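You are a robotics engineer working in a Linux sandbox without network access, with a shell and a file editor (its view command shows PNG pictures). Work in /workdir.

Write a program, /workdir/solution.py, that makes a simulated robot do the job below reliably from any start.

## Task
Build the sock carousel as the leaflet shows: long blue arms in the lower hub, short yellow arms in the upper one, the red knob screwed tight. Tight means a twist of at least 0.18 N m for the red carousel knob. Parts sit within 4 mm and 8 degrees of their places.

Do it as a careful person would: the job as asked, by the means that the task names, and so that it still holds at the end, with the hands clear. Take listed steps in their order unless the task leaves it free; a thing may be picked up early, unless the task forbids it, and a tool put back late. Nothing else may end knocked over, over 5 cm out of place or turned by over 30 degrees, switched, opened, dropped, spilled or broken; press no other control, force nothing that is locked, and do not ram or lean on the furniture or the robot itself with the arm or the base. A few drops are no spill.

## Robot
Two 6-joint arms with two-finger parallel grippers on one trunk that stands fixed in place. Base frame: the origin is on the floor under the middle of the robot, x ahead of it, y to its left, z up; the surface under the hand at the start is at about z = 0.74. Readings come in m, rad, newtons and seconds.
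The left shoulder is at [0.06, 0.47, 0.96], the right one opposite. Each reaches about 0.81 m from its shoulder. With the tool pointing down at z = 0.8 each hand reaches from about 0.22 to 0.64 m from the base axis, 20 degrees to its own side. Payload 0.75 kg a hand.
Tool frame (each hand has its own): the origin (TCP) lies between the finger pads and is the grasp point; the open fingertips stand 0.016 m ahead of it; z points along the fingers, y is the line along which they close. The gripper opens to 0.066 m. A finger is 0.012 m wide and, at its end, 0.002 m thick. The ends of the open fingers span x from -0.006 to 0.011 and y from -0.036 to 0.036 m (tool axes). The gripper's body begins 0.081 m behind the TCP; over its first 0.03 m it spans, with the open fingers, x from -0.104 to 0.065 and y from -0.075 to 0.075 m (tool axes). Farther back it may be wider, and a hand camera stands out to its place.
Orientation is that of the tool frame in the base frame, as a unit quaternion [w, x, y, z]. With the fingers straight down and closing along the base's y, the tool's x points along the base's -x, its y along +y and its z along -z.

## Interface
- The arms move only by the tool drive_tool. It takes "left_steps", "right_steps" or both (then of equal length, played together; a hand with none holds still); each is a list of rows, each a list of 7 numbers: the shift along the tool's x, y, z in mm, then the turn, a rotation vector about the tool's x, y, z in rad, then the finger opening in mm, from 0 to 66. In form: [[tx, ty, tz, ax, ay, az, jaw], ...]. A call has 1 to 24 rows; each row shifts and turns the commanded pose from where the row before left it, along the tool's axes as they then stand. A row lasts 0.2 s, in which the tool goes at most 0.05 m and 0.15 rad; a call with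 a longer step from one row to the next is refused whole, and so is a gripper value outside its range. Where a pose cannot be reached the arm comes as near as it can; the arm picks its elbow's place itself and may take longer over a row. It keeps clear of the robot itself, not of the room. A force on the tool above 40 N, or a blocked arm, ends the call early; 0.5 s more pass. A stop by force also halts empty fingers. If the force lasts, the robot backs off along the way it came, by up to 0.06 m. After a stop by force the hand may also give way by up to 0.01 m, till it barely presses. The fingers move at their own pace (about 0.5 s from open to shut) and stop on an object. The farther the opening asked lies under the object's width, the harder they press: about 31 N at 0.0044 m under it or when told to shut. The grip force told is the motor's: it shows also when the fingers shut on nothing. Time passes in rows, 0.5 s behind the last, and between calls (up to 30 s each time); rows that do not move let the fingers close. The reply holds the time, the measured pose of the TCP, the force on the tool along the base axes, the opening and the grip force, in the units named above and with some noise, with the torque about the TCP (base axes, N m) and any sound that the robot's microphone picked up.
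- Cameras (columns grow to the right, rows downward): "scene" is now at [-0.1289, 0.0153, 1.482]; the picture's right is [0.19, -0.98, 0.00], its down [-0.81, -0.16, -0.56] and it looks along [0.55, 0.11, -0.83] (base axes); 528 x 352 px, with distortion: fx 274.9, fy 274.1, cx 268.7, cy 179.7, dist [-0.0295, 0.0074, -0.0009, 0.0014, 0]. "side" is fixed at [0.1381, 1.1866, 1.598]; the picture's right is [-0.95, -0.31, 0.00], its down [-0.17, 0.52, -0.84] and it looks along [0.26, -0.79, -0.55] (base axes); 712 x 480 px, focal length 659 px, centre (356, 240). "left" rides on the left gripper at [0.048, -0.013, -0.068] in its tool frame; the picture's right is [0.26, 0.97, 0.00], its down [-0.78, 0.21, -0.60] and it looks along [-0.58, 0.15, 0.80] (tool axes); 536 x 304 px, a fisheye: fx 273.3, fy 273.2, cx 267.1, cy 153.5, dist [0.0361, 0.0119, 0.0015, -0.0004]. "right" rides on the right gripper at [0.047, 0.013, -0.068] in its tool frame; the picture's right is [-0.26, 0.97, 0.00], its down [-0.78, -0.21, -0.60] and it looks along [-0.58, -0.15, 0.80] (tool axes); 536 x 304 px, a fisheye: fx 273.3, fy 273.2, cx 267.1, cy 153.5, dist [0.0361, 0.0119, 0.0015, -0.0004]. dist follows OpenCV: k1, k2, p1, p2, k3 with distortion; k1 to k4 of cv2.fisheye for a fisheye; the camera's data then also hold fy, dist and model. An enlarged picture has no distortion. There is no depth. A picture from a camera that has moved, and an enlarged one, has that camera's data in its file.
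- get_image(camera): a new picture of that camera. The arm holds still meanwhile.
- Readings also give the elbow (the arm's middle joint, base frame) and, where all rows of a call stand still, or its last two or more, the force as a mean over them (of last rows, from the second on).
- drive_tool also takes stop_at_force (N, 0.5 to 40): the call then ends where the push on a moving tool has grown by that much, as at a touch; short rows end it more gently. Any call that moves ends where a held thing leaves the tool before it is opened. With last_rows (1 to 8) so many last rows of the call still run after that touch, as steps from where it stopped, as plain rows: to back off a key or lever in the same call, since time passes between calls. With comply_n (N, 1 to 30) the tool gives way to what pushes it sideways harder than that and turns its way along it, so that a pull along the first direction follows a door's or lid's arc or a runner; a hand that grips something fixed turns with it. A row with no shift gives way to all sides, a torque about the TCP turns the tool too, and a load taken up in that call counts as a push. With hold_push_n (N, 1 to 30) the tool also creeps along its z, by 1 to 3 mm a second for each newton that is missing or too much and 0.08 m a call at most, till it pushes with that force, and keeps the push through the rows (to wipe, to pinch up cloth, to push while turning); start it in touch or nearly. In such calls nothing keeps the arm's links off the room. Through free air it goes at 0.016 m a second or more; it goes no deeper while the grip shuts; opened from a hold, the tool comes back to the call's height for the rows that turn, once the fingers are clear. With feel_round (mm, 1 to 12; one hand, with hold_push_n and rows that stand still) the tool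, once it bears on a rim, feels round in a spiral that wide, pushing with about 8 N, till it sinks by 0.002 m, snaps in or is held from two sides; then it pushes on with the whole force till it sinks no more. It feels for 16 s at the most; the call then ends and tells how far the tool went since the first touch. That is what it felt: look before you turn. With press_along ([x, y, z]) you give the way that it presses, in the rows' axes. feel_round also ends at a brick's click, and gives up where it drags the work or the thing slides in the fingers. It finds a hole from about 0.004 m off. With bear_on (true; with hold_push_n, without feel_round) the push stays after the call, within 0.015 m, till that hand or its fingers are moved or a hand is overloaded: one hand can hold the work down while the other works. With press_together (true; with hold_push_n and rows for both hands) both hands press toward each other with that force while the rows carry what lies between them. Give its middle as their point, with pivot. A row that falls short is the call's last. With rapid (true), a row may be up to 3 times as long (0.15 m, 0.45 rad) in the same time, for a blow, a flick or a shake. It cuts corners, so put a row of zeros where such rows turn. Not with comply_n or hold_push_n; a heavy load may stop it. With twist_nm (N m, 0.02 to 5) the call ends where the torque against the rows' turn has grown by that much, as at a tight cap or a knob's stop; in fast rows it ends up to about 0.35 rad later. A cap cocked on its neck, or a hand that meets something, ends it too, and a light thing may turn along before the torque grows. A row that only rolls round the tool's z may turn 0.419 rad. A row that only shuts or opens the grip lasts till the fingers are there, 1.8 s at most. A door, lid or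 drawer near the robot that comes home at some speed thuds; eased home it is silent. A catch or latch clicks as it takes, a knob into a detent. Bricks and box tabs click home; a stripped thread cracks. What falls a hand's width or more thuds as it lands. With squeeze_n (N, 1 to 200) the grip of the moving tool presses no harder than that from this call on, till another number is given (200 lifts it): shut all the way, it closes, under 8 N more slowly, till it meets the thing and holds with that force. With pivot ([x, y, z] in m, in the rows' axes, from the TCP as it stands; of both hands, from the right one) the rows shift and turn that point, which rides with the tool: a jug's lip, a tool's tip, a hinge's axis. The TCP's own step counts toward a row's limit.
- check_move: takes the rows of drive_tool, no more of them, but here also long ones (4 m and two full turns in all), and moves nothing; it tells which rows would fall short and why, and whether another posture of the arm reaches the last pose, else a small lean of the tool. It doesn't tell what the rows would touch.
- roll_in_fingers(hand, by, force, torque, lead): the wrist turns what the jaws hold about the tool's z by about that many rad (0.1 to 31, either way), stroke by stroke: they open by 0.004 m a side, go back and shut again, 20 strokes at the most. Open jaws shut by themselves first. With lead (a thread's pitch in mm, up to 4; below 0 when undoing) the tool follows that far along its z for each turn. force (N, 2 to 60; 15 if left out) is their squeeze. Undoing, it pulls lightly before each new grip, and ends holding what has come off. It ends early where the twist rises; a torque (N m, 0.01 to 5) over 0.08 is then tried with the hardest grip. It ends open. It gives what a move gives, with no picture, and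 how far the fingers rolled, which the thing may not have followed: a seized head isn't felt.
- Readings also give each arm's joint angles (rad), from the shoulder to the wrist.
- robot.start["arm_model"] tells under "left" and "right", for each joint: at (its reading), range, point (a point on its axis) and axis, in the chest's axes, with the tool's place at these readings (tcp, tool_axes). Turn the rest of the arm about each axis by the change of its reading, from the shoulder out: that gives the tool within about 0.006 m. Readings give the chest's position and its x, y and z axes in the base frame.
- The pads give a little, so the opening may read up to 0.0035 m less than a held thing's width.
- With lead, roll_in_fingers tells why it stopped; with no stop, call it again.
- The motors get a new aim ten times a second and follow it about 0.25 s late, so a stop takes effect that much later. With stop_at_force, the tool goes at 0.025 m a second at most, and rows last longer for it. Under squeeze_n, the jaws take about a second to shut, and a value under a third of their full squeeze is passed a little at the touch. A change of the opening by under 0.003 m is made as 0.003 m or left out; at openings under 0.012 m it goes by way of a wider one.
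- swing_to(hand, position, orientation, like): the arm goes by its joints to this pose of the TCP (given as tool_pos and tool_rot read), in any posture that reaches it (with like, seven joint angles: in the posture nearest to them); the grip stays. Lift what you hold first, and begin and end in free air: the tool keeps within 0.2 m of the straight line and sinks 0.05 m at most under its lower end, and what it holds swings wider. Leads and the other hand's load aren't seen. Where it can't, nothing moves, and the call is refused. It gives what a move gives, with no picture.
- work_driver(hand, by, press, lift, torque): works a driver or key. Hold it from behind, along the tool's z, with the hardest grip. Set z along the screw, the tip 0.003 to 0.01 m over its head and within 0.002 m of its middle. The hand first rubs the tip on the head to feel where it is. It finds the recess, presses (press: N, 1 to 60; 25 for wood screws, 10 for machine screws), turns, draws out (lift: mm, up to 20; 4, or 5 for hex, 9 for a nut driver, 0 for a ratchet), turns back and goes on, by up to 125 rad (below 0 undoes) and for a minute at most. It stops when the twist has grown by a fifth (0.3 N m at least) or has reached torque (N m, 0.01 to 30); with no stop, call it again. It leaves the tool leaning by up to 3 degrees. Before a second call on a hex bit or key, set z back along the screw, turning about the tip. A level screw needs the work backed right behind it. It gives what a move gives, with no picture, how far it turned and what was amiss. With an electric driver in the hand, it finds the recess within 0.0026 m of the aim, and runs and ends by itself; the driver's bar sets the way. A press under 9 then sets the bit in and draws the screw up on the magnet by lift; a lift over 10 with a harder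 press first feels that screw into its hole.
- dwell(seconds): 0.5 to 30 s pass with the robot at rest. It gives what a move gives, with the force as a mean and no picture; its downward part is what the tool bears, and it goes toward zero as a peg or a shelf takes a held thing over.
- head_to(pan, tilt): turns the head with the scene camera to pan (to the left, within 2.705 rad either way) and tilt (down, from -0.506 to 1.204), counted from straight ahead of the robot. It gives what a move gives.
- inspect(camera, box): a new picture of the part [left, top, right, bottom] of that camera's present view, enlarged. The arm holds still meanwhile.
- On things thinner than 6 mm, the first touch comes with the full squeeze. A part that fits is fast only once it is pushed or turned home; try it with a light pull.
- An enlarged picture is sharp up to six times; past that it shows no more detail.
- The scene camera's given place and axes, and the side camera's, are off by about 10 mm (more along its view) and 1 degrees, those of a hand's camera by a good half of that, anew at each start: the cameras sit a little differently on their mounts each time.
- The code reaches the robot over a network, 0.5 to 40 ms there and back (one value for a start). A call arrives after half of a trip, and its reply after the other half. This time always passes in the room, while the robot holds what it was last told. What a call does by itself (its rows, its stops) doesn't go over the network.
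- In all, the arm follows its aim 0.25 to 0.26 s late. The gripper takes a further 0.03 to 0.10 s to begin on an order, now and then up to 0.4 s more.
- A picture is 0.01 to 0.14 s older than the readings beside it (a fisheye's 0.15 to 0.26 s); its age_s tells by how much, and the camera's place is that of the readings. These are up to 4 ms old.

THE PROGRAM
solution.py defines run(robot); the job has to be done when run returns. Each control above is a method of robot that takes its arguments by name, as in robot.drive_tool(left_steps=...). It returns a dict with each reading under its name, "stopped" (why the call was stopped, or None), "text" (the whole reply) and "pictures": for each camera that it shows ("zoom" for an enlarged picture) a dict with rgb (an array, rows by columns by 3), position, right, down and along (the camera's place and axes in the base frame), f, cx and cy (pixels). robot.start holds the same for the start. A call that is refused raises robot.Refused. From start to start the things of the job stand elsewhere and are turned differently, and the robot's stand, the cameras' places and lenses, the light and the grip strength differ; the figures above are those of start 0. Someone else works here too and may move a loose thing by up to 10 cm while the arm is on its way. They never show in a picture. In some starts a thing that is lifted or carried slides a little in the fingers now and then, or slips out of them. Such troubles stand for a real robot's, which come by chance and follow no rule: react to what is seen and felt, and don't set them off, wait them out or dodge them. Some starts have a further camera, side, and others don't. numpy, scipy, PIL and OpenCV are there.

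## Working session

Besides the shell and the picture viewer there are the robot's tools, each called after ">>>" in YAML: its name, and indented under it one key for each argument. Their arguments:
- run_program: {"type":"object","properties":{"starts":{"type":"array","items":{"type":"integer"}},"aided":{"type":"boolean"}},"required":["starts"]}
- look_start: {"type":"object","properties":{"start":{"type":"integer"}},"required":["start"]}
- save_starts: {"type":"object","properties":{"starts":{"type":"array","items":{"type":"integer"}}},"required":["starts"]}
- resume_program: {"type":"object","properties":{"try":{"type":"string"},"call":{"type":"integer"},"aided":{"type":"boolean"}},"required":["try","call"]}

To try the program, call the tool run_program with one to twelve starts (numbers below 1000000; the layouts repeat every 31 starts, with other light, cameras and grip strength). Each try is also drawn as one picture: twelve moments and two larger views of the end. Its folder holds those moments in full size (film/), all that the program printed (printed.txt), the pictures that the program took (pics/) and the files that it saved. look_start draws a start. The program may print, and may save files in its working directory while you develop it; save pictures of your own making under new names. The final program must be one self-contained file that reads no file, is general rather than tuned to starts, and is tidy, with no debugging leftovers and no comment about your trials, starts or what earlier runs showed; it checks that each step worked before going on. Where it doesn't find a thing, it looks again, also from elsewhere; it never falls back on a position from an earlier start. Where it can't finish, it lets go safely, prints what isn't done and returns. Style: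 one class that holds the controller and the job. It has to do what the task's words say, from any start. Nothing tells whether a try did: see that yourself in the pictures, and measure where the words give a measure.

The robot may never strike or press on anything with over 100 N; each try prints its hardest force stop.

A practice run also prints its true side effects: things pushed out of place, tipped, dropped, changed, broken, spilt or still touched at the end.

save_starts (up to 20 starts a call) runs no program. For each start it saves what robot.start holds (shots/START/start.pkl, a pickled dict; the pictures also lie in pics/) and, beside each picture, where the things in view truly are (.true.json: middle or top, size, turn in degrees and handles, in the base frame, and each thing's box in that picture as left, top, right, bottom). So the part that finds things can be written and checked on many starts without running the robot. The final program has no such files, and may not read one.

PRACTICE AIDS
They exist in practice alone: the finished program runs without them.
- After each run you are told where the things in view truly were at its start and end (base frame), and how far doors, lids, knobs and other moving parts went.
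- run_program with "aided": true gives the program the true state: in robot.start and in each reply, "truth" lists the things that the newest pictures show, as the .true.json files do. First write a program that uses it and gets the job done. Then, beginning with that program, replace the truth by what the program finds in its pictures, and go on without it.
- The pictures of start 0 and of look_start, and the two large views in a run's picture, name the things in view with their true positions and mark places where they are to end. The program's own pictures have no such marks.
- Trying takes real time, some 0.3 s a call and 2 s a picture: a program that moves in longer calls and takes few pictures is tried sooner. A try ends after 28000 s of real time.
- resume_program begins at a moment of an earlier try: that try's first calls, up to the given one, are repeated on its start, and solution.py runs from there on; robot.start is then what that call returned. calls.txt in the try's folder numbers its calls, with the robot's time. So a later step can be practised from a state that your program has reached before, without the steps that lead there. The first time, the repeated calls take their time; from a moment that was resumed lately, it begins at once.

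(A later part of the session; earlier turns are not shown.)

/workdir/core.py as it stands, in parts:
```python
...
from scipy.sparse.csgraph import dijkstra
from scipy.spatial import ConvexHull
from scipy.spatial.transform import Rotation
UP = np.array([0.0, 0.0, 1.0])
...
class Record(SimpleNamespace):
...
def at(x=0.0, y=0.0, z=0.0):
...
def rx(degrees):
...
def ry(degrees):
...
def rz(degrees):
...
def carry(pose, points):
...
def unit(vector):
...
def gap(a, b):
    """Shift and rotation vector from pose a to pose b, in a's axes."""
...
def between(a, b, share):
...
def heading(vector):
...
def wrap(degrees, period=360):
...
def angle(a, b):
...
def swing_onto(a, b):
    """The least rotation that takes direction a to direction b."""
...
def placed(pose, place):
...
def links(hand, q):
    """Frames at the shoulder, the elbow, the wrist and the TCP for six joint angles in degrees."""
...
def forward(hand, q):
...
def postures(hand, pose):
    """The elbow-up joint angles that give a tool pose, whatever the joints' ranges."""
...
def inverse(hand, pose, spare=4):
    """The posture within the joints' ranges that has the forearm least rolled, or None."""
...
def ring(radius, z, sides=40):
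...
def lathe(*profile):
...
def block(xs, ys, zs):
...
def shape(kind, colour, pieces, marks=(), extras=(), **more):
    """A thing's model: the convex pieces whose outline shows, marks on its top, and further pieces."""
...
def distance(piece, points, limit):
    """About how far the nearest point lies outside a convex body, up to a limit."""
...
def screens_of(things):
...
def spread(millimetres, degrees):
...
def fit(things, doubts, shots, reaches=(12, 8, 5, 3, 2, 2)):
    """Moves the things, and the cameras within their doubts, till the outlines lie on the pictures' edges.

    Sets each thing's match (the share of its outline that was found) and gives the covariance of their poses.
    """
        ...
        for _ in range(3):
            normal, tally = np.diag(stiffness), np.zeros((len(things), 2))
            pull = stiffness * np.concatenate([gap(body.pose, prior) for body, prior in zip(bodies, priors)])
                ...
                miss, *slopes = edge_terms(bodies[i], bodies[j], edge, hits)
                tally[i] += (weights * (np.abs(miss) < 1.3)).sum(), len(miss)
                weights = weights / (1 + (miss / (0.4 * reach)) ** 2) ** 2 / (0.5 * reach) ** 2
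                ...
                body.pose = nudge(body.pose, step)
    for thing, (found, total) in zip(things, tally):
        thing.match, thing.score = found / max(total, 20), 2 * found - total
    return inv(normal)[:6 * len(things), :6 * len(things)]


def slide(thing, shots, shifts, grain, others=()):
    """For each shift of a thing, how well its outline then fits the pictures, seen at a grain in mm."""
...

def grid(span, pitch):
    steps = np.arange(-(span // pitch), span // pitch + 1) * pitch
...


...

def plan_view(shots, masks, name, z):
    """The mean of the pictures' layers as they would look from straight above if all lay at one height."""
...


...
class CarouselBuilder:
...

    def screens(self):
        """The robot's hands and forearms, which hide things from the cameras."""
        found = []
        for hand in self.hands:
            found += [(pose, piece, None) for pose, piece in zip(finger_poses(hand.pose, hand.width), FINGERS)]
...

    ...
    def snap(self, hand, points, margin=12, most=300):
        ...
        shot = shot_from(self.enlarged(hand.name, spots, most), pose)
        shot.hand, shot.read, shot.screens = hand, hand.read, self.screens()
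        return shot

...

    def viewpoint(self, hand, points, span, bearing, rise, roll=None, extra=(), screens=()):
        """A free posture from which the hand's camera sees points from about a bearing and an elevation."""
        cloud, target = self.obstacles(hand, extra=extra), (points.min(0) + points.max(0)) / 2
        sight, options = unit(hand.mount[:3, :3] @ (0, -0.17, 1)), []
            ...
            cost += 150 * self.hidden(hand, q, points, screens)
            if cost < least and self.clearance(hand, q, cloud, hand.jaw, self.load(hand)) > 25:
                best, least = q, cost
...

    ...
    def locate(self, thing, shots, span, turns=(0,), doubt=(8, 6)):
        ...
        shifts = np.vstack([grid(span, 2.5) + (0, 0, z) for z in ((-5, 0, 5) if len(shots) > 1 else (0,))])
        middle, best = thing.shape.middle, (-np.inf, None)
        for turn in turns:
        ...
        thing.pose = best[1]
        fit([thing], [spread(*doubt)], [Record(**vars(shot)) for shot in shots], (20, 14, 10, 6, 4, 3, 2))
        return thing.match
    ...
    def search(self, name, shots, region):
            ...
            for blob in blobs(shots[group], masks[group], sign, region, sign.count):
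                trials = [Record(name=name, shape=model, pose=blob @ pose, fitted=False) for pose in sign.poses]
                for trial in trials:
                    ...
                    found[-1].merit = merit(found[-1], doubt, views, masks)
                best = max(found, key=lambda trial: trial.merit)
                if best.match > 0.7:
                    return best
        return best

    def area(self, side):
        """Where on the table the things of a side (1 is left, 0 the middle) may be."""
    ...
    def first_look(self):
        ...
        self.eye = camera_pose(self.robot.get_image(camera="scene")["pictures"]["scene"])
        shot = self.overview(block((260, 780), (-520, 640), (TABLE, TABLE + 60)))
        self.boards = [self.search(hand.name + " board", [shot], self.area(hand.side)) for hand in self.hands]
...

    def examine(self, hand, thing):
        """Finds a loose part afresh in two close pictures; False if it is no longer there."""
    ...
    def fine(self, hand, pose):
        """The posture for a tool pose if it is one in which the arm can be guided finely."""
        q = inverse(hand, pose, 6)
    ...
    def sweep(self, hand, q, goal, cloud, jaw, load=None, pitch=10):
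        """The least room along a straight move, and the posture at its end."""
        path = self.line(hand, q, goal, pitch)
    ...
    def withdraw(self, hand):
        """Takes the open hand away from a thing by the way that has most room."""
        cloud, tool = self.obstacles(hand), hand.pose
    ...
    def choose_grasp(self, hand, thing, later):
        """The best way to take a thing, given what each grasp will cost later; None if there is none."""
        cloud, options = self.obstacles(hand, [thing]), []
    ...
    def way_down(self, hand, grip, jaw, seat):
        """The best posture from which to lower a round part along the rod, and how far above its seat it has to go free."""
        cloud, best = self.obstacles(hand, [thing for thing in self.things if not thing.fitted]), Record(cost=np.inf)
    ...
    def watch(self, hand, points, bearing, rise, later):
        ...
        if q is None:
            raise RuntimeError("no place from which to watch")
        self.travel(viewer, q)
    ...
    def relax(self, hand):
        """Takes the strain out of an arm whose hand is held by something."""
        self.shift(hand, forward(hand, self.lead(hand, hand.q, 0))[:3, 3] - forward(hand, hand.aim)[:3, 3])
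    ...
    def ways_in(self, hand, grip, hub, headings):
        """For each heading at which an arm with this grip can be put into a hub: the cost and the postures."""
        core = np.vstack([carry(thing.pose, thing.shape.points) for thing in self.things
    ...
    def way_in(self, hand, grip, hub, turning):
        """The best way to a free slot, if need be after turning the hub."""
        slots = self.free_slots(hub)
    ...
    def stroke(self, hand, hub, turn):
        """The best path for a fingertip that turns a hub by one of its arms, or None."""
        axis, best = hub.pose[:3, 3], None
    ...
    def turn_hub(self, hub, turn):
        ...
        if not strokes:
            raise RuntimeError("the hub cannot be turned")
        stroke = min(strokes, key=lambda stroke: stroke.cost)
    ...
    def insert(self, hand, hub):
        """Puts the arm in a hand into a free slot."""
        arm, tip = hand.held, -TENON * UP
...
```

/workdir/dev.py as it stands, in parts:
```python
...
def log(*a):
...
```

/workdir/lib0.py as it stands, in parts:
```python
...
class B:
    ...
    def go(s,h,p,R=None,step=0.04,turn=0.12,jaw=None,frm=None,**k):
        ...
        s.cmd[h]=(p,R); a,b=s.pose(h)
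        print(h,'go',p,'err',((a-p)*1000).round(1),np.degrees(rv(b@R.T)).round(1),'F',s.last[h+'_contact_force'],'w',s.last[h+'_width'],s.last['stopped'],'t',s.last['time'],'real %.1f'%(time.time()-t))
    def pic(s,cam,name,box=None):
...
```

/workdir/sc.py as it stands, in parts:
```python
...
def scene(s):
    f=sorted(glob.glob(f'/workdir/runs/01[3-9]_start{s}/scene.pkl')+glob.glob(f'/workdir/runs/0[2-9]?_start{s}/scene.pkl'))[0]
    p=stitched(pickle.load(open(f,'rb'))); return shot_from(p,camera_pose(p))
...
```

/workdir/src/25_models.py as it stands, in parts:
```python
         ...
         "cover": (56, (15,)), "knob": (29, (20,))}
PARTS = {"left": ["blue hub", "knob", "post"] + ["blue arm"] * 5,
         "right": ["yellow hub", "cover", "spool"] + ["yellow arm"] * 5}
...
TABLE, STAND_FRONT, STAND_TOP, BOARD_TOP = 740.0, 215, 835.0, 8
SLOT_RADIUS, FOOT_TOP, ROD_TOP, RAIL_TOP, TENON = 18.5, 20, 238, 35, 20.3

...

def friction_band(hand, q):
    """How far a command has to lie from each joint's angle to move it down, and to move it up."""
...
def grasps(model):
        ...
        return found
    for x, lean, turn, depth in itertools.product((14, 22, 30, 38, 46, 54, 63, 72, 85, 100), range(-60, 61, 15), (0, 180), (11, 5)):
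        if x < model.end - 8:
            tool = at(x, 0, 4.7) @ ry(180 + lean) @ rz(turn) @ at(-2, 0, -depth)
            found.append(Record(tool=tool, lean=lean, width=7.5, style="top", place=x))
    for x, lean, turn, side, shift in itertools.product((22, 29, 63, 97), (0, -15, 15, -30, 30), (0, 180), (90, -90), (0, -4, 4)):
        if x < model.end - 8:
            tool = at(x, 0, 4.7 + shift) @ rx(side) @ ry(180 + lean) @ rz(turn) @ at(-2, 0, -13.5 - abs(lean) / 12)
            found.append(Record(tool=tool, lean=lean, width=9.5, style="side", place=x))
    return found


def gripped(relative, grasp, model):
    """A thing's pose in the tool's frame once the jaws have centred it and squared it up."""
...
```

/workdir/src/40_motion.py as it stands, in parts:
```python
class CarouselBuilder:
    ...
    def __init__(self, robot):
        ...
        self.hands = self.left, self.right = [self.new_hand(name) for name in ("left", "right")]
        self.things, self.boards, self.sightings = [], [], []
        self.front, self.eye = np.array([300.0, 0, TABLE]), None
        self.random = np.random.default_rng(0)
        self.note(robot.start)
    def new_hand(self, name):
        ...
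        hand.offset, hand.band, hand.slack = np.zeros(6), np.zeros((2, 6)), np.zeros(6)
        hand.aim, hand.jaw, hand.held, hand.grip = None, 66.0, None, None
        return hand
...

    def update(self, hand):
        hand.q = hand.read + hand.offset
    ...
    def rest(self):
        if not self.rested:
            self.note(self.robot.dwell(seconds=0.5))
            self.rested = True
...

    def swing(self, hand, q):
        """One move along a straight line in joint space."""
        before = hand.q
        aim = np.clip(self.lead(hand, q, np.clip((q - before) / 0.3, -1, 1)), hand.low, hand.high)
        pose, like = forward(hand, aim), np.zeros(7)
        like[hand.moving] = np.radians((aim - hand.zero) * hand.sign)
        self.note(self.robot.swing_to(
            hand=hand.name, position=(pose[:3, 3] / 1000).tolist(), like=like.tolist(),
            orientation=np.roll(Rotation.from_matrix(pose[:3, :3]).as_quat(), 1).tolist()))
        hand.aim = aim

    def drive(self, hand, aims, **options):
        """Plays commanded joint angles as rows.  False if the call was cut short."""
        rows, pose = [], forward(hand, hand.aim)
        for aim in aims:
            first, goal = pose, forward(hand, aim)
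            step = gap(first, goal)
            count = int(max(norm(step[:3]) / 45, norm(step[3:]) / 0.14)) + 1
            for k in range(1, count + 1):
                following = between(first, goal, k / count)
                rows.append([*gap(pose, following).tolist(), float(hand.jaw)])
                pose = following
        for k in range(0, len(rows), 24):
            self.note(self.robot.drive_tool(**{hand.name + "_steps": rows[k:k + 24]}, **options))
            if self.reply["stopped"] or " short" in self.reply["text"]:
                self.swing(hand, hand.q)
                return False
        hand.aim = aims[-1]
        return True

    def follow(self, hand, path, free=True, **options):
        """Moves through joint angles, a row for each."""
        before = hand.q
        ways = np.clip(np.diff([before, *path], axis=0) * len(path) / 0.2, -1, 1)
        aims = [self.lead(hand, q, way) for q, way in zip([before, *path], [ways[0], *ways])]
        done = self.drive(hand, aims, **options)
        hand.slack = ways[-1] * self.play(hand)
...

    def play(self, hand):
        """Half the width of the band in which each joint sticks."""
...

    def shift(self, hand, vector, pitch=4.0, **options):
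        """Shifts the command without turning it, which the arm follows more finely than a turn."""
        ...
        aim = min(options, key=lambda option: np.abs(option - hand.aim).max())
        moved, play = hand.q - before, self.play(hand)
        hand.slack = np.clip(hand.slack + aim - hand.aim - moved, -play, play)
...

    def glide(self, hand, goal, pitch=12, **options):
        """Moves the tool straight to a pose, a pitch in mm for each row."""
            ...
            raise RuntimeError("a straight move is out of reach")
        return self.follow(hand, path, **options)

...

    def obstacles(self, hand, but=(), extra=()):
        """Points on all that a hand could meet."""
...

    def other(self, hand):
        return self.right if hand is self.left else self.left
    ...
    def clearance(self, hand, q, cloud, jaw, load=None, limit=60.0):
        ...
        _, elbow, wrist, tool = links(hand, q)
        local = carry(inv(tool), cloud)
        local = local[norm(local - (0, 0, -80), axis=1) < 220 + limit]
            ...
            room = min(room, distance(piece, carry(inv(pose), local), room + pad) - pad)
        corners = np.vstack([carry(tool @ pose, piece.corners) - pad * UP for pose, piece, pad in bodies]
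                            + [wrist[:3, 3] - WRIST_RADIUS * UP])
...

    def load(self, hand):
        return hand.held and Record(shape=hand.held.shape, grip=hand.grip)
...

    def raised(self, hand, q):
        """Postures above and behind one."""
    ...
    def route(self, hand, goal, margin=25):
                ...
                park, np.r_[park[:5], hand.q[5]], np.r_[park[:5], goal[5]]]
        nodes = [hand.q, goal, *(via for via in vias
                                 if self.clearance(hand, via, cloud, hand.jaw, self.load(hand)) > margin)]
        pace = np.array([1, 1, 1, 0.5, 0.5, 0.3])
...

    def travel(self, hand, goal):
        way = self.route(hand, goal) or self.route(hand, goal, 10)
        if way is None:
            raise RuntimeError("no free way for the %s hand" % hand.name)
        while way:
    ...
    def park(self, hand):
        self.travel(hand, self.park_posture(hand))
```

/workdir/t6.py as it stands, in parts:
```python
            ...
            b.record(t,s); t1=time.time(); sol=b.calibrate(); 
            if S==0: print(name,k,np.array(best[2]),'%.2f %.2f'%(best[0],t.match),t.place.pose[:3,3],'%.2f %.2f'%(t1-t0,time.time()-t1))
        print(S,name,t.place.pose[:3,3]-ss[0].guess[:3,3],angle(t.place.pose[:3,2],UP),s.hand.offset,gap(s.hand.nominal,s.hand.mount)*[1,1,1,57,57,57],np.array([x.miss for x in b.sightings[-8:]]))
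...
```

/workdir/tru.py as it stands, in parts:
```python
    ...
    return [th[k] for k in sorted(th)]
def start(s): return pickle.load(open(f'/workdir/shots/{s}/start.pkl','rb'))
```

>>> run_program:
  starts: [2]

```text
start 2: the program ran to its end; ended at 72 s after 63 calls; force stops 0; side effects: none; picture: runs/016_start2/film.png
truly, at the start (base frame, m): carousel foot middle [0.487, -0.034, 0.859], turned 88.0 degrees; blue hub middle [0.361, 0.418, 0.757], turned 67.0 degrees; long blue peg arm middle [0.554, 0.457, 0.759], turned 170.0 degrees; long blue peg arm middle [0.568, 0.365, 0.768], turned 0.0 degrees; long blue peg arm middle [0.568, 0.325, 0.768], turned 0.0 degrees; long blue peg arm middle [0.568, 0.285, 0.768], turned 0.0 degrees; long blue peg arm middle [0.572, 0.205, 0.763], turned -139.0 degrees; yellow hub middle [0.445, -0.292, 0.76], turned -87.0 degrees; short yellow peg arm middle [0.556, -0.206, 0.768], turned 3.0 degrees; short yellow peg arm middle [0.559, -0.246, 0.768], turned 3.0 degrees; short yellow peg arm middle [0.561, -0.286, 0.768], turned 3.0 degrees; short yellow peg arm middle [0.563, -0.326, 0.768], turned 3.0 degrees; short yellow peg arm middle [0.565, -0.366, 0.768], turned 3.0 degrees; white carousel post middle [0.336, 0.315, 0.777], turned 128.0 degrees; white flanged spool middle [0.352, -0.161, 0.768], turned -35.0 degrees; teal hub cover middle [0.446, -0.365, 0.761], turned 86.0 degrees
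truly, at the end (base frame, m): carousel foot middle [0.487, -0.034, 0.859], turned 88.0 degrees; blue hub middle [0.361, 0.418, 0.757], turned 67.0 degrees; long blue peg arm middle [0.554, 0.457, 0.759], turned 170.0 degrees; long blue peg arm middle [0.568, 0.365, 0.768], turned 0.0 degrees; long blue peg arm middle [0.568, 0.325, 0.768], turned 0.0 degrees; long blue peg arm middle [0.568, 0.285, 0.768], turned 0.0 degrees; long blue peg arm middle [0.572, 0.205, 0.763], turned -139.0 degrees; yellow hub middle [0.445, -0.292, 0.76], turned -87.0 degrees; short yellow peg arm middle [0.556, -0.206, 0.768], turned 3.0 degrees; short yellow peg arm middle [0.559, -0.246, 0.768], turned 3.0 degrees; short yellow peg arm middle [0.561, -0.286, 0.768], turned 3.0 degrees; short yellow peg arm middle [0.563, -0.326, 0.768], turned 3.0 degrees; short yellow peg arm middle [0.565, -0.366, 0.768], turned 3.0 degrees; white carousel post middle [0.336, 0.315, 0.777], turned 128.0 degrees; white flanged spool middle [0.352, -0.161, 0.768], turned -35.0 degrees; teal hub cover middle [0.446, -0.365, 0.761], turned 86.0 degrees
```

```bash
cd /workdir; cut -c1-330 runs/016_start2/log.txt
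```

```text
face
  jaw (10,) 10.3 0.1 [-0.54 -0.86 -0.02]
  jaw (30,) 30.0 0.1 [ 0.   -0.25  0.  ]
 swing ok 180 126
 swing ok 165 113
 swing ok 150 99
 swing ok 135 86
 swing ok 120 73
 swing ok 105 59
 swing ok 90 46
 swing ok 75 33
 swing ok 60 19
 end 45
 back ok
perp
  jaw (10,) 10.3 0.0 [ 0.28  0.28 -0.4 ]
  jaw (30,) 30.0 0.1 [ 0.14 -0.1   0.24]
 swing ok 180 85
 swing ok 165 80
 swing ok 150 75
 swing ok 135 70
 swing ok 120 66
 swing ok 105 61
 swing ok 90 55
 swing ok 75 47
 swing ok 60 41
 swing ok 45 30
 swing ok 30 19
 end 15
 back ok
side
  jaw (10,) 10.3 0.0 [-0.04  0.06  0.4 ]
  jaw (30,) 30.0 0.1 [-0.08 -0.   -0.  ]
 swing ok 180 49
 swing ok 165 36
 swing ok 150 23
 end 135
 back ok
fwd
  jaw (10,) 10.3 0.0 [-0.42  0.77 -0.39]
  jaw (30,) 30.0 0.1 [-0.21 -0.   -0.14]
 swing ok 180 115
 swing ok 165 104
 swing ok 150 92
 swing ok 135 81
 swing ok 120 69
 swing ok 105 58
 swing ok 90 44
 swing ok 75 30
 swing ok 60 18
 end 45
 back ok
```

```bash
cd /workdir; cat > solution.py <<'E'
import sys; sys.path.insert(0,'/workdir')
from exp import *
def run(robot):
  try:
    b=resume(robot,'015_start2','arm0'); h=b.left; hub=b.thing('blue hub')
    old=Dev.swing
    def sw(self,hand,q):
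        log('swing',hand.name,hand.q,'->',q,forward(hand,q)[:3,3],'room',self.clearance(hand,q,self.obstacles(hand),hand.jaw,None,150))
        try: old(self,hand,q)
        except robot.Refused:
            a=hand.q
            for s in (0.25,0.5,0.75,1):
                p=a+(q-a)*s; log(' part',s,forward(hand,p)[:3,3],self.clearance(hand,p,self.obstacles(hand),hand.jaw,None,150))
                try: old(self,hand,p); log('  ok')
                except robot.Refused: pass
            raise
    Dev.swing=sw
    arm=max([t for t in b.loose(h) if t.name=='blue arm'],key=lambda t:t.pose[2,3])
    log('arm',b.fit_arm(h,arm,hub))
  except Exception: log(traceback.format_exc())
E
```

```text
(no output)
```

>>> resume_program:
  try: "015_start2"
  call: 272

```text
start 2: the program ran to its end; ended at 340 s after 23 calls; force stops 0; side effects: sa long on the floor; sa long is still touched; picture: runs/017_start2/film.png
truly, at the start (base frame, m): carousel foot middle [0.487, -0.034, 0.859], turned 88.0 degrees; blue hub middle [0.361, 0.418, 0.757], turned 67.0 degrees; long blue peg arm middle [0.554, 0.457, 0.759], turned 170.0 degrees; long blue peg arm middle [0.568, 0.365, 0.768], turned 0.0 degrees; long blue peg arm middle [0.568, 0.325, 0.768], turned 0.0 degrees; long blue peg arm middle [0.568, 0.285, 0.768], turned 0.0 degrees; long blue peg arm middle [0.572, 0.205, 0.763], turned -139.0 degrees; yellow hub middle [0.445, -0.292, 0.76], turned -87.0 degrees; short yellow peg arm middle [0.556, -0.206, 0.768], turned 3.0 degrees; short yellow peg arm middle [0.559, -0.246, 0.768], turned 3.0 degrees; short yellow peg arm middle [0.561, -0.286, 0.768], turned 3.0 degrees; short yellow peg arm middle [0.563, -0.326, 0.768], turned 3.0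 degrees; short yellow peg arm middle [0.565, -0.366, 0.768], turned 3.0 degrees; white carousel post middle [0.336, 0.315, 0.777], turned 128.0 degrees; white flanged spool middle [0.352, -0.161, 0.768], turned -35.0 degrees; teal hub cover middle [0.446, -0.365, 0.761], turned 86.0 degrees
truly, at the end (base frame, m): carousel foot middle [0.404, 0.073, 0.859], turned 88.0 degrees; blue hub middle [0.404, 0.072, 0.848], turned 23.0 degrees; long blue peg arm middle [0.554, 0.457, 0.759], turned 170.0 degrees; long blue peg arm middle [0.405, 0.138, 0.905], turned -142.0 degrees; long blue peg arm middle [0.568, 0.325, 0.768], turned 0.0 degrees; long blue peg arm middle [0.568, 0.285, 0.768], turned 0.0 degrees; long blue peg arm middle [0.166, 0.182, 0.044], turned 28.0 degrees; yellow hub middle [0.445, -0.292, 0.76], turned -87.0 degrees; short yellow peg arm middle [0.556, -0.206, 0.768], turned 3.0 degrees; short yellow peg arm middle [0.559, -0.246, 0.768], turned 3.0 degrees; short yellow peg arm middle [0.561, -0.286, 0.768], turned 3.0 degrees; short yellow peg arm middle [0.563, -0.326, 0.768], turned 3.0 degrees; short yellow peg arm middle [0.565, -0.366, 0.768], turned 3.0 degrees; white carousel post middle [0.404, 0.073, 0.798], turned 48.0 degrees; white flanged spool middle [0.352, -0.161, 0.768], turned -35.0 degrees; teal hub cover middle [0.446, -0.365, 0.761], turned 86.0 degrees
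```

```bash
cd /workdir; ls runs | tail -2; grep -v creep runs/017*/log.txt | cut -c1-230 | head -60
```

```text
016_start2
017_start2
choose blue arm [626. 359. 771.] ('top', 22, 30, 'room 8.0 cost 27', array([-15.,  49.,  82.,  26.,  22., -36.])) 0.8s
swing left [ -46.18   30.72   74.99    4.34   71.4  -148.51] -> [  17.37   55.24   58.69  -51.94   75.18 -130.09] [605.48 481.36 882.99] room 76.00544062220968
swing left [  17.35   55.     58.85  -52.13   75.2  -130.12] -> [ -12.72   26.07   87.95    0.86   36.42 -164.84] [555.04 360.17 938.72] room 92.39195566885678
 examine 74 blue arm 0.94 [507.81 359.21 773.25] hd -1 tilt 0
choose blue arm [508. 359. 773.] ('top', 46, 15, 'room 5.8 cost 29', array([-11.,  66.,  45.,  -3.,  84., -10.])) 0.4s
swing left [ -12.77   26.09   88.04    0.97   36.19 -165.11] -> [-11.38  62.78  43.6   -3.17  88.34 -10.32] [557.04 358.84 822.23] room 13.387937802269732
  glide True [557.04 358.84 804.23] miss [1.21 0.42 1.16] [-0.18 -0.48 -0.13] q [-11.  64.  44.  -3.  86. -10.] F [-4.0, 1.0, 2.1] w 27.8
  jaw (0, 200) 7.0 27.8 [ 0.38 -0.02 -0.23]
  glide True [556.79 358.74 827.75] miss [ 1.09 -0.01  2.03] [ 0.05 -0.23 -0.14] q [-11.  63.  43.  -3.  90. -10.] F [3.1, 0.3, -5.3] w 7.0
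 grip 76 0.91 [-0.22  0.57  0.62  2.26 -0.25 -0.  ]
swing left [-11.4   62.83  42.72  -3.21  90.   -10.3 ] -> [-11.33  49.14  42.93  -3.28 103.46 -11.  ] [526.22 365.4  956.94] room 50.396886540757265
swing left [-11.41  49.24  42.81  -3.22 103.23 -11.2 ] -> [-59.7   32.47  79.94  15.41  59.4  125.34] [337.85  85.29 911.56] room -25.850958137568682
REFUSED swing_to it found no way there; nothing moved
 part 0.25 [503.65 282.87 941.62] 71.6081977889205
  ok
 part 0.5 [463.71 207.39 929.35] 25.725680753656462
  ok
 part 0.75 [408.23 140.54 919.46] 13.221049683550632
  ok
 part 1 [337.85  85.29 911.56] -25.958696320268132
REFUSED swing_to it found no way there; nothing moved
Traceback (most recent call last):
  File "solution.py", line 19, in run
    log('arm',b.fit_arm(h,arm,hub))
              ~~~~~~~~~^^^^^^^^^^^
  File "/workdir/core.py", line 1579, in fit_arm
    return self.insert(hand, hub)
           ~~~~~~~~~~~^^^^^^^^^^^
  File "/workdir/core.py", line 1540, in insert
    self.travel(hand, way.q)
    ~~~~~~~~~~~^^^^^^^^^^^^^
  File "/workdir/core.py", line 942, in travel
    self.swing(hand, way.pop(0))
    ~~~~~~~~~~^^^^^^^^^^^^^^^^^^
  File "solution.py", line 9, in sw
    try: old(self,hand,q)
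         ~~~^^^^^^^^^^^^^
  File "/workdir/core.py", line 740, in swing
    self.note(self.robot.swing_to(
              ~~~~~~~~~~~~~~~~~~~^
  File "/workdir/dev.py", line 19, in call
    try: r=f(**k)
           ~^^^^^
Refused: it found no way there; nothing moved
```

```bash
cd /workdir; mkdir -p old; cp -r src old/src_a; python3 - <<'E'
import re
def sub(path, old, new, n=1):
    s=open(path).read(); assert old in s, (path, old[:60]); open(path,'w').write(s.replace(old,new,n))
def cut(path, start, end, new):
    s=open(path).read(); i=s.index(start); j=s.index(end,i) if end else len(s); open(path,'w').write(s[:i]+new+s[j:])

# ---- models
p='src/25_models.py'
sub(p,'''PARTS = {"left"''','''SEATS = {"foot": 0, "post": 20, "blue hub": 95, "spool": 119, "yellow hub": 175, "cover": 199, "knob": 225}
PARTS = {"left"''')
sub(p,'''def friction_band(''','''def hand_bodies(jaw, load=None):
    """The convex bodies of a hand and its load: their poses in the tool's frame, and the room each is given."""
    bodies = [(pose, piece, 0) for pose, piece in zip(finger_poses(np.eye(4), jaw), FINGERS)]
    bodies += [(np.eye(4), piece, BODY_ROOM) for piece in HAND_BODY]
    return bodies + [(load.grip, piece, 0) for piece in (load.shape.solids if load else ())]


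def hand_points(jaw):
    finger = FINGER_POINTS + (0, jaw / 2, 0)
    return np.vstack([HAND_POINTS, finger, finger * (1, -1, 1)])


def room_round(bodies, points, limit):
    points = points[norm(points - (0, 0, -80), axis=1) < 220 + limit]
    for pose, piece, pad in bodies:
        limit = min(limit, distance(piece, carry(inv(pose), points), limit + pad) - pad)
    return limit


def opening(hand):
    return max(hand.jaw, hand.width)


def friction_band(''')
cut(p,'    for x, lean, turn, depth in itertools','def gripped','''    for x, lean, turn, depth in itertools.product((14, 22, 30, 38, 46, 54, 63, 72, 85, 100), range(-60, 61, 15), (0, 180), (11, 5)):
        tool = at(x, 0, 4.7) @ ry(180 + lean) @ rz(turn) @ at(-2, 0, -depth)
        found.append(Record(tool=tool, lean=lean, width=7.5, style=(0, x, lean, turn), place=x))
    for x, lean, turn, roll, shift in itertools.product((22, 29, 63, 97), range(-30, 31, 15), (0, 180), (90, -90, 180), (0, -4, 4)):
        tool = at(x, 0, 4.7) @ rx(roll) @ ry(180 + lean) @ rz(turn) @ at(-2, shift, -13.5 - abs(lean) / 12)
        found.append(Record(tool=tool, lean=lean, width=7.5 if roll == 180 else 9.5, style=(roll, x, lean, turn), place=x))
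    return [grasp for grasp in found if grasp.place < model.end - 8]


''')

# ---- vision
p='src/30_vision.py'
sub(p,"Sets each thing's match (the share of its outline that was found) and gives the covariance of their poses.","Sets the match of each thing and picture (the share of outline that was found); gives the poses' covariance.")
sub(p,"np.zeros((len(things), 2))","np.zeros((len(bodies), 2))")
sub(p,"tally[i] += (weights","tally[[i, j]] += (weights")
sub(p,'''    for thing, (found, total) in zip(things, tally):
        thing.match, thing.score = found / max(total, 20), 2 * found - total''','''    for body, (found, total) in zip(bodies, tally):
        body.match, body.score = found / max(total, 20), 2 * found - total''')
sub(p,'''def grid(span''','''def turned(thing, turn):
    """The pose of a thing after a turn about the vertical through its middle."""
    middle = carry(thing.pose, thing.shape.middle)
    return at(*middle) @ rz(turn) @ at(*-middle) @ thing.pose


def best_move(thing, shots, shifts, turns=(0,), others=()):
    """The pose, of all with one of the shifts and turns, in which a thing fits the pictures best."""
    poses = [turned(thing, turn) for turn in turns]
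    scores = np.array([slide(Record(shape=thing.shape, pose=pose), shots, shifts, 2, others) for pose in poses])
    turn, shift = np.unravel_index((scores - 0.002 * norm(shifts, axis=1)).argmax(), scores.shape)
    return at(*shifts[shift]) @ poses[turn]


def across(shot, thing, span=10):
    """Shifts of a thing square to the line of sight."""
    return grid(span, 1.25) @ swing_onto(UP, carry(thing.pose, thing.shape.middle) - shot.pose[:3, 3])[:3, :3].T


def grid(span''')

# ---- motion
p='src/40_motion.py'
sub(p,"self.things, self.boards, self.sightings = [], [], []","self.things, self.boards, self.sightings, self.lost = [], [], [], []")
sub(p,"self.random = np.random.default_rng(0)","self.random, self.daring = np.random.default_rng(0), 0")
sub(p,'''    def update(self, hand):''','''    def check(self, reply):
        """Takes over the reply to a move, and raises if the move was cut short or a part slipped out."""
        self.note(reply)
        for hand in self.hands:
            if hand.held and hand.width < hand.span - 4:
                thing, hand.held = hand.held, None
                self.miss(thing, "slipped out of the fingers")
        if reply["stopped"] or " short" in reply["text"]:
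            raise RuntimeError(reply["stopped"] or "a move fell short")

    def miss(self, thing, why):
        self.things.remove(thing)
        self.lost.append(thing)
        raise RuntimeError("the %s %s" % (thing.name, why))

    def update(self, hand):''')
sub(p,"            self.note(self.robot.dwell(seconds=0.5))","            self.check(self.robot.dwell(seconds=0.5))")
cut(p,"    def swing(self","    def play(self",'''    def swing(self, hand, q):
        """One move along a straight line in joint space."""
        way = np.clip((q - hand.q) / 0.3, -1, 1)
        aim = np.clip(self.lead(hand, q, way), hand.low, hand.high)
        pose, like = forward(hand, aim), np.zeros(7)
        like[hand.moving] = np.radians((aim - hand.zero) * hand.sign)
        self.check(self.robot.swing_to(
            hand=hand.name, position=(pose[:3, 3] / 1000).tolist(), like=like.tolist(),
            orientation=np.roll(Rotation.from_matrix(pose[:3, :3]).as_quat(), 1).tolist()))
        hand.aim, hand.slack = aim, way * self.play(hand)

    def drive(self, hand, aims):
        """Plays commanded joint angles as rows."""
        rows, pose = [], forward(hand, hand.aim)
        for aim in aims:
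            first, goal = pose, forward(hand, aim)
            step = gap(first, goal)
            count = int(max(norm(step[:3]) / 45, norm(step[3:]) / 0.14)) + 1
            for k in range(1, count + 1):
                following = between(first, goal, k / count)
                rows.append([*gap(pose, following).tolist(), float(hand.jaw)])
                pose = following
        for k in range(0, len(rows), 24):
            self.check(self.robot.drive_tool(**{hand.name + "_steps": rows[k:k + 24]}))
        hand.aim = aims[-1]

    def follow(self, hand, path, free=True):
        """Moves through joint angles, a row for each."""
        before = hand.q
        ways = np.clip(np.diff([before, *path], axis=0) * len(path) / 0.2, -1, 1)
        self.drive(hand, [self.lead(hand, q, way) for q, way in zip([before, *path], [ways[0], *ways])])
        hand.slack = ways[-1] * self.play(hand)
        if free:
            self.learn(hand, (hand.q - before) * (ways[-1] == np.sign(hand.q - before)))

''')
cut(p,"    def shift(self","        moved, play = hand.q",'''    def shift(self, hand, vector, pitch=4.0):
        """Shifts the command without turning it, which the arm follows more finely than a turn."""
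        command, before = forward(hand, hand.aim), hand.q
        options = postures(hand, at(*vector) @ command)
        if not options:
            raise RuntimeError("a shift is out of reach")
        count = min(int(norm(vector) / pitch) + 1, 24)
        row = [*(command[:3, :3].T @ vector / count).tolist(), 0, 0, 0, float(hand.jaw)]
        self.check(self.robot.drive_tool(**{hand.name + "_steps": [row] * count}))
        aim = min(options, key=lambda option: np.abs(option - hand.aim).max())
''')
sub(p,"def glide(self, hand, goal, pitch=12, **options):","def glide(self, hand, goal, pitch=12, free=True):")
sub(p,"        return self.follow(hand, path, **options)","        self.follow(hand, path, free)")
cut(p,"    def obstacles(self","    def other(self",'''    def obstacles(self, hand, but=(), other=None):
        """Points on all that a hand could meet, with the other hand in a posture or where it is."""
        clouds = [carry(thing.pose, thing.shape.points) for thing in self.things + self.boards
                  if thing is not hand.held and thing not in but]
        return np.vstack([*clouds, LEAFLET_ROOM + self.front, self.arm_points(self.other(hand), other)])

    def arm_points(self, hand, q=None):
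        _, elbow, _, tool = links(hand, hand.q if q is None else q)
        return np.vstack([carry(tool, hand_points(opening(hand))), carry(elbow, FOREARM_POINTS)])

''')
cut(p,"        local = carry(inv(tool), cloud)","        corners = np.vstack",'''        bodies = hand_bodies(jaw, load)
        room = room_round(bodies, carry(inv(tool), cloud), limit)
''')
cut(p,"    def load(self","    def raised(self",'''    def room(self, hand, q, cloud):
        """The clearance of a hand as it is, with what it holds."""
        return self.clearance(hand, q, cloud, opening(hand), hand.held and Record(shape=hand.held.shape, grip=hand.grip))

    def passable(self, hand, a, b, cloud, margin):
        """Whether the line in joint space keeps a margin, which may be less near its ends."""
        poses = [forward(hand, a + (b - a) * share) for share in np.linspace(0, 1, 5)]
        length = sum(norm(gap(p, q) * (1, 1, 1, 130, 130, 130)) for p, q in zip(poses, poses[1:])) + 1
        first, last, done = self.room(hand, a, cloud), self.room(hand, b, cloud), 8
        while done < length:
            spare = self.room(hand, a + (b - a) * done / length, cloud) - min(
                margin, first - 3 + 0.15 * done, last - 3 + 0.15 * (length - done))
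            if spare < 0:
                return False
            done += 10 + spare
        return last > 0

''')
sub(p,'''*(via for via in vias
                                 if self.clearance(hand, via, cloud, hand.jaw, self.load(hand)) > margin)]''','''*(via for via in vias if self.room(hand, via, cloud) > margin)]''')
cut(p,"    def travel(self","        if way is None:\n            raise",'''    def travel(self, hand, goal, polite=True):
        """Goes to a posture through free air; the other hand makes way if it has to and is empty."""
        other = self.other(hand)
        polite = polite and not other.held and np.abs(other.q - self.park_posture(other)).max() > 5
        crowded = polite and self.room(hand, goal, self.arm_points(other)) < 24
        way = None if crowded else self.route(hand, goal)
        if way is None and polite:
            self.park(other)
        way = way or self.route(hand, goal) or self.route(hand, goal, 10)
''')
sub(p,"        self.travel(hand, self.park_posture(hand))","        if np.abs(hand.q - self.park_posture(hand)).max() > 3:\n            self.travel(hand, self.park_posture(hand), False)")
sub(p,"hand.aim, hand.jaw, hand.held, hand.grip = None, 66.0, None, None","hand.aim, hand.jaw, hand.held, hand.grip, hand.span = None, 66.0, None, None, 0")

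# ---- looking
p='src/50_looking.py'
sub(p,"roll=None, extra=(), screens=()):","roll=None, extra=np.zeros((0, 3)), screens=()):")
sub(p,"cloud, target = self.obstacles(hand, extra=extra), (points","cloud, target = np.vstack([self.obstacles(hand), extra]), (points")
sub(p,"self.clearance(hand, q, cloud, hand.jaw, self.load(hand)) > 25","self.room(hand, q, cloud) > 25")
cut(p,"        middle, best = thing.shape.middle","        fit([thing], [spread(*doubt)]","        thing.pose = best_move(thing, shots, shifts, turns)\n")
sub(p,"    def screens(self):\n        \"\"\"The robot's hands and forearms, which hide things from the cameras.\"\"\"\n        found = []\n        for hand in self.hands:","    def screens(self, *hands):\n        \"\"\"The robot's hands and forearms, which hide things from the cameras.\"\"\"\n        found = []\n        for hand in hands or self.hands:")
E
cat > src/70_handling.py <<'E'

    # ------------------------------------------------------------------------ taking and leaving

    def fine(self, hand, pose):
        """The posture for a tool pose if it is one in which the arm can be guided finely."""
        q = inverse(hand, pose, 6)
        return q if q is not None and abs(q[4]) > 14 and q[2] > 24 else None

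    def sweep(self, hand, q, goal, cloud, jaw):
        """The least room along a straight move, and the posture at its end."""
        path = self.line(hand, q, goal, 10)
        if path is None:
            return -np.inf, q
        return min(self.clearance(hand, step, cloud, jaw, None, 8) for step in path), path[-1]

    def reach_for(self, hand, thing, grasp, cloud):
        """How to get to a grasp and lift the thing: the room there is, the opening and the posture before it."""
        tool = thing.pose @ grasp.tool
        q = inverse(hand, tool, 6)
        if q is None or self.line(hand, q, at(z=45) @ tool, 15) is None:
            return None
        own = carry(thing.pose, thing.shape.points)
        both = np.vstack([cloud, own])
        for jaw in sorted({min(66, grasp.width + spare) for spare in (20, 13)}, reverse=True):
            room = self.clearance(hand, q, cloud, jaw, None, 8)
            if room < 0.3 or self.clearance(hand, q, own, jaw, None, 8) < 0.5:
                continue
            for back in at(z=42) @ tool, tool @ at(z=-50), at(z=35) @ tool @ at(z=-30), tool @ at(z=-75):
                way, above = self.sweep(hand, q, back, both, jaw)
                if way > 0.5 and self.clearance(hand, above, both, jaw, None, 8) > 6:
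                    return Record(grasp=grasp, room=room, jaw=jaw, above=above, q=q)
        return None

    def choose_grasp(self, hand, thing, later):
        """The best way to take a thing, given what each grasp will cost later; None if there is none."""
        cloud, options = self.obstacles(hand, [thing], None if self.other(hand).held else self.park_posture(self.other(hand))), []
        for grasp in grasps(thing.shape):
            q = inverse(hand, thing.pose @ grasp.tool, 6)
            if q is not None and self.clearance(hand, q, cloud[:1], grasp.width, None, 8) > 0.3:
                options.append((later(hand, grasp) + strain(q) / 2 + self.daring * self.random.random(), grasp))
        best, least = None, np.inf
        for cost, grasp in sorted(options, key=lambda option: option[0]):
            if cost >= least:
                break
            plan = self.reach_for(hand, thing, grasp, cloud)
            if plan and cost + 60 / plan.room < least + 7.5:
                best, least = plan, cost + 60 / plan.room - 7.5
                best.cost = least
        return best

    def approach(self, hand, tool, via):
        """Brings the empty hand from a place before a pose to it; gives how far it stays off."""
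        tip = np.array([0.0, 0, 10])
        back = unit(via - tool[:3, 3])
        self.glide(hand, at(*back * 22) @ tool)
        for rest in 17, 8, 0:
            miss = self.creep(hand, tip, carry(tool, tip) + back * rest)
            if norm(miss) > 1.5:
                miss = self.creep(hand, tip, carry(tool, tip) + back * (rest - 1))
            if norm(miss) > 5:
                break
        return norm(carry(tool, tip) - carry(hand.pose, tip))

    def glance(self, hand, thing):
        """Looks whether a thing is still where the hand is about to take it, and refines its pose."""
        shot = self.snap(hand, carry(thing.pose, thing.shape.key))
        shot.screens += screens_of([other for other in self.things + self.boards if other is not thing])
        shot.doubt, seen = (0.2, 0.05), Record(shape=thing.shape, pose=thing.pose)
        if self.locate(seen, [shot], 8, doubt=(1.5, 1)) > 0.5 and norm((seen.pose - thing.pose)[:3, 3]) < 7:
            self.set_pose(thing, seen.pose)
        elif seen.score < -8 and self.daring < 10:
            raise RuntimeError("the %s is no longer in its place" % thing.name)

    def set_pose(self, thing, pose):
        thing.pose = pose
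        for hand in self.hands:
            if hand.held is thing:
                hand.grip = inv(hand.pose) @ pose

    def take(self, hand, thing, plan, squeeze=200):
        """Closes the hand on a thing."""
        self.set_jaw(hand, max(plan.jaw, 40))
        self.travel(hand, plan.above)
        self.glance(hand, thing)
        hand.jaw = plan.jaw
        tool = thing.pose @ plan.grasp.tool
        if self.approach(hand, tool, tool[:3, 3] + (forward(hand, plan.above) - forward(hand, plan.q))[:3, 3]) < 4:
            self.set_jaw(hand, 0, squeeze)
            if abs(hand.width - plan.grasp.width + 1.2) < 3:
                hand.held, hand.grip = thing, gripped(inv(hand.pose) @ thing.pose, plan.grasp, thing.shape)
                hand.span = hand.width
                return
            self.set_jaw(hand, plan.jaw)
        self.glide(hand, forward(hand, plan.above))
        raise RuntimeError("the %s was missed" % thing.name)

    def measure_grip(self, hand):
        held = hand.held
        shot = self.snap(hand, carry(held.pose, held.shape.key))
        shot.doubt, seen = (0.01, 0.01), Record(shape=held.shape, pose=held.pose)
        fit([seen], [spread(2, 2)], [shot], (24, 18, 12, 8, 5, 3, 2))
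        if seen.match > 0.5:
            self.set_pose(held, seen.pose)

    def relax(self, hand):
        """Takes the strain out of an arm whose hand is held by something."""
        self.shift(hand, forward(hand, self.lead(hand, hand.q, 0))[:3, 3] - forward(hand, hand.aim)[:3, 3])

    def let_go(self, hand, spare=11):
        """Opens the hand and takes it away."""
        hand.held = None
        self.set_jaw(hand, min(66, hand.width + spare))
        self.withdraw(hand)

    def withdraw(self, hand):
        """Takes the open hand away from a thing by the way that has most room."""
        cloud, tool = self.obstacles(hand), hand.pose
        level = unit(tool[:3, 2] * (1, 1, 0))
        goals = [tool @ at(z=-50), at(z=45) @ tool, at(z=25) @ tool @ at(z=-35), at(*(15 * UP - 50 * level)) @ tool,
                 tool @ at(z=-25), at(z=25) @ tool]
        ways = [self.sweep(hand, hand.q, goal, cloud, hand.jaw) for goal in goals]
        rooms = [room + self.clearance(hand, end, cloud, hand.jaw, None, 15) / 5 - 0.1 * k for k, (room, end) in enumerate(ways)]
        self.glide(hand, goals[int(np.argmax(rooms))])

    def free_spots(self, hand, radius):
        """Places on the table or a board with room for a thing, the best first."""
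        spots = block(self.front[0] + np.arange(60, 230, 15), np.arange(-540, 541, 15), (0,))
        spots = spots[np.ptp([self.floor(spots + step) for step in ring(radius, 0, 12)], axis=0) == 0]
        taken = self.obstacles(hand, other=self.park_posture(self.other(hand)))
        taken = taken[(taken[:, 2] > TABLE + BOARD_TOP + 7) & (taken[:, 2] < TABLE + 150)]
        room = cKDTree(taken[:, :2]).query(spots[:, :2])[0] - radius
        merits = (np.minimum(room, 50) + np.minimum(norm((spots - self.foot.pose[:3, 3])[:, :2], axis=1), 280) / 2
                  + np.minimum(spots[:, 0] - self.front[0] - radius, 70) / 2
                  - np.abs(norm((spots - hand.shoulder)[:, :2], axis=1) - 400) / 4)
        return [spots[k] for k in np.argsort(-merits) if room[k] > 8]

    def put_down(self, hand):
        """Sets what a hand holds on a free spot."""
        thing, cloud = hand.held, self.obstacles(hand, other=self.park_posture(self.other(hand)))
        model = thing.shape
        for spot, roll in itertools.product(self.free_spots(hand, model.radius)[:200:5], (0, 90, -90, 180)):
            rest = rx(roll) @ at(*-model.middle)
            level = self.floor(spot[None])[0] - carry(rest, model.corners)[:, 2].min()
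            tools = [at(*spot[:2], level) @ rz(bearing) @ rest @ inv(hand.grip) for bearing in range(0, 360, 20)]
            options = [q for q in (self.fine(hand, tool) for tool in tools) if q is not None]
            for q in sorted(options, key=strain)[:4]:
                room, above = self.sweep(hand, q, at(z=50) @ forward(hand, q), cloud, min(66, hand.width + 11))
                if min(room, self.clearance(hand, q, cloud, hand.width)) > 0.5:
                    self.travel(hand, above)
                    self.glide(hand, at(z=12) @ forward(hand, q))
                    self.sink(hand, model.middle, [5, 4, 3, 3], False)
                    self.relax(hand)
                    return self.let_go(hand)
        raise RuntimeError("no place to put the %s down" % thing.name)

    # ------------------------------------------------------------------------ fetching

    def takeovers(self, grip, width, wanted):
        """Those of the wanted grasps, with their costs, that leave room for a hand which holds the thing."""
        points = carry(inv(grip), hand_points(width + 11))
        return ((cost, grasp) for cost, grasp in wanted
                if room_round(hand_bodies(min(66, grasp.width + 20)), carry(inv(grasp.tool), points), 12) > 10)

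    def wanted(self, hand, model, later):
        """The grasps that suit what a hand is to do later, the best first."""
        costs = [(later(hand, grasp), grasp) for grasp in grasps(model)]
        return sorted((option for option in costs if option[0] < np.inf), key=lambda option: option[0])

    def plan_fetch(self, thing, later):
        """Which hand takes a thing and how, and whether it has to hand it over; None if there is no way."""
        hands = sorted(self.hands, key=lambda hand: norm(hand.shoulder - carry(thing.pose, thing.shape.middle)))
        for hand in hands:
            plan = self.choose_grasp(hand, thing, later)
            if plan:
                return Record(**vars(plan), hand=hand, last=hand, final=plan.grasp)
        for hand in hands:
            wanted, found = self.wanted(self.other(hand), thing.shape, later), {}

            def passing(_, grasp):
                key = grasp.style if thing.shape.kind == "arm" else id(grasp)
                if key not in found:
                    found[key] = next(self.takeovers(inv(grasp.tool), grasp.width, wanted[:120]), (np.inf, None))
                grasp.final = found[key][1]
                return 40 + found[key][0] + abs(grasp.lean) / 5

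            plan = self.choose_grasp(hand, thing, passing)
            if plan:
                return Record(**vars(plan), hand=hand, last=self.other(hand), final=plan.grasp.final)
        return None

    def fetch(self, thing, later):
        """Picks a loose part up; gives the hand that then holds it in a way that suits what comes later."""
        if not self.examine(thing):
            self.miss(thing, "is not where it was")
        plan = self.plan_fetch(thing, later)
        if plan is None:
            raise RuntimeError("the %s cannot be taken" % thing.name)
        self.take(plan.hand, thing, plan)
        self.glide(plan.hand, at(z=45) @ plan.hand.pose, free=False)
        self.measure_grip(plan.hand)
        if plan.last is not plan.hand:
            self.hand_over(plan.hand, plan.last, later)
        return plan.last

    def meeting(self, giver, taker, later):
        """The posture in which a hand best offers its part to the other one."""
        thing, options = giver.held, []
        wanted = list(itertools.islice(self.takeovers(giver.grip, giver.width, self.wanted(taker, thing.shape, later)), 10))
        places = block(self.front[0] + np.array([70, 140]), (-150, -60, 60, 170), (930, 1040))
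        for place, bearing, lean, roll in itertools.product(places, (-15, 20, 55, 90), (35, 65, 95), range(0, 360, 30)):
            tool = at(*place) @ rz(-bearing * giver.side) @ ry(180 - lean) @ rz(roll)
            q = inverse(giver, tool, 10)
            for cost, grasp in wanted if q is not None else ():
                other = self.fine(taker, tool @ giver.grip @ grasp.tool)
                if other is not None:
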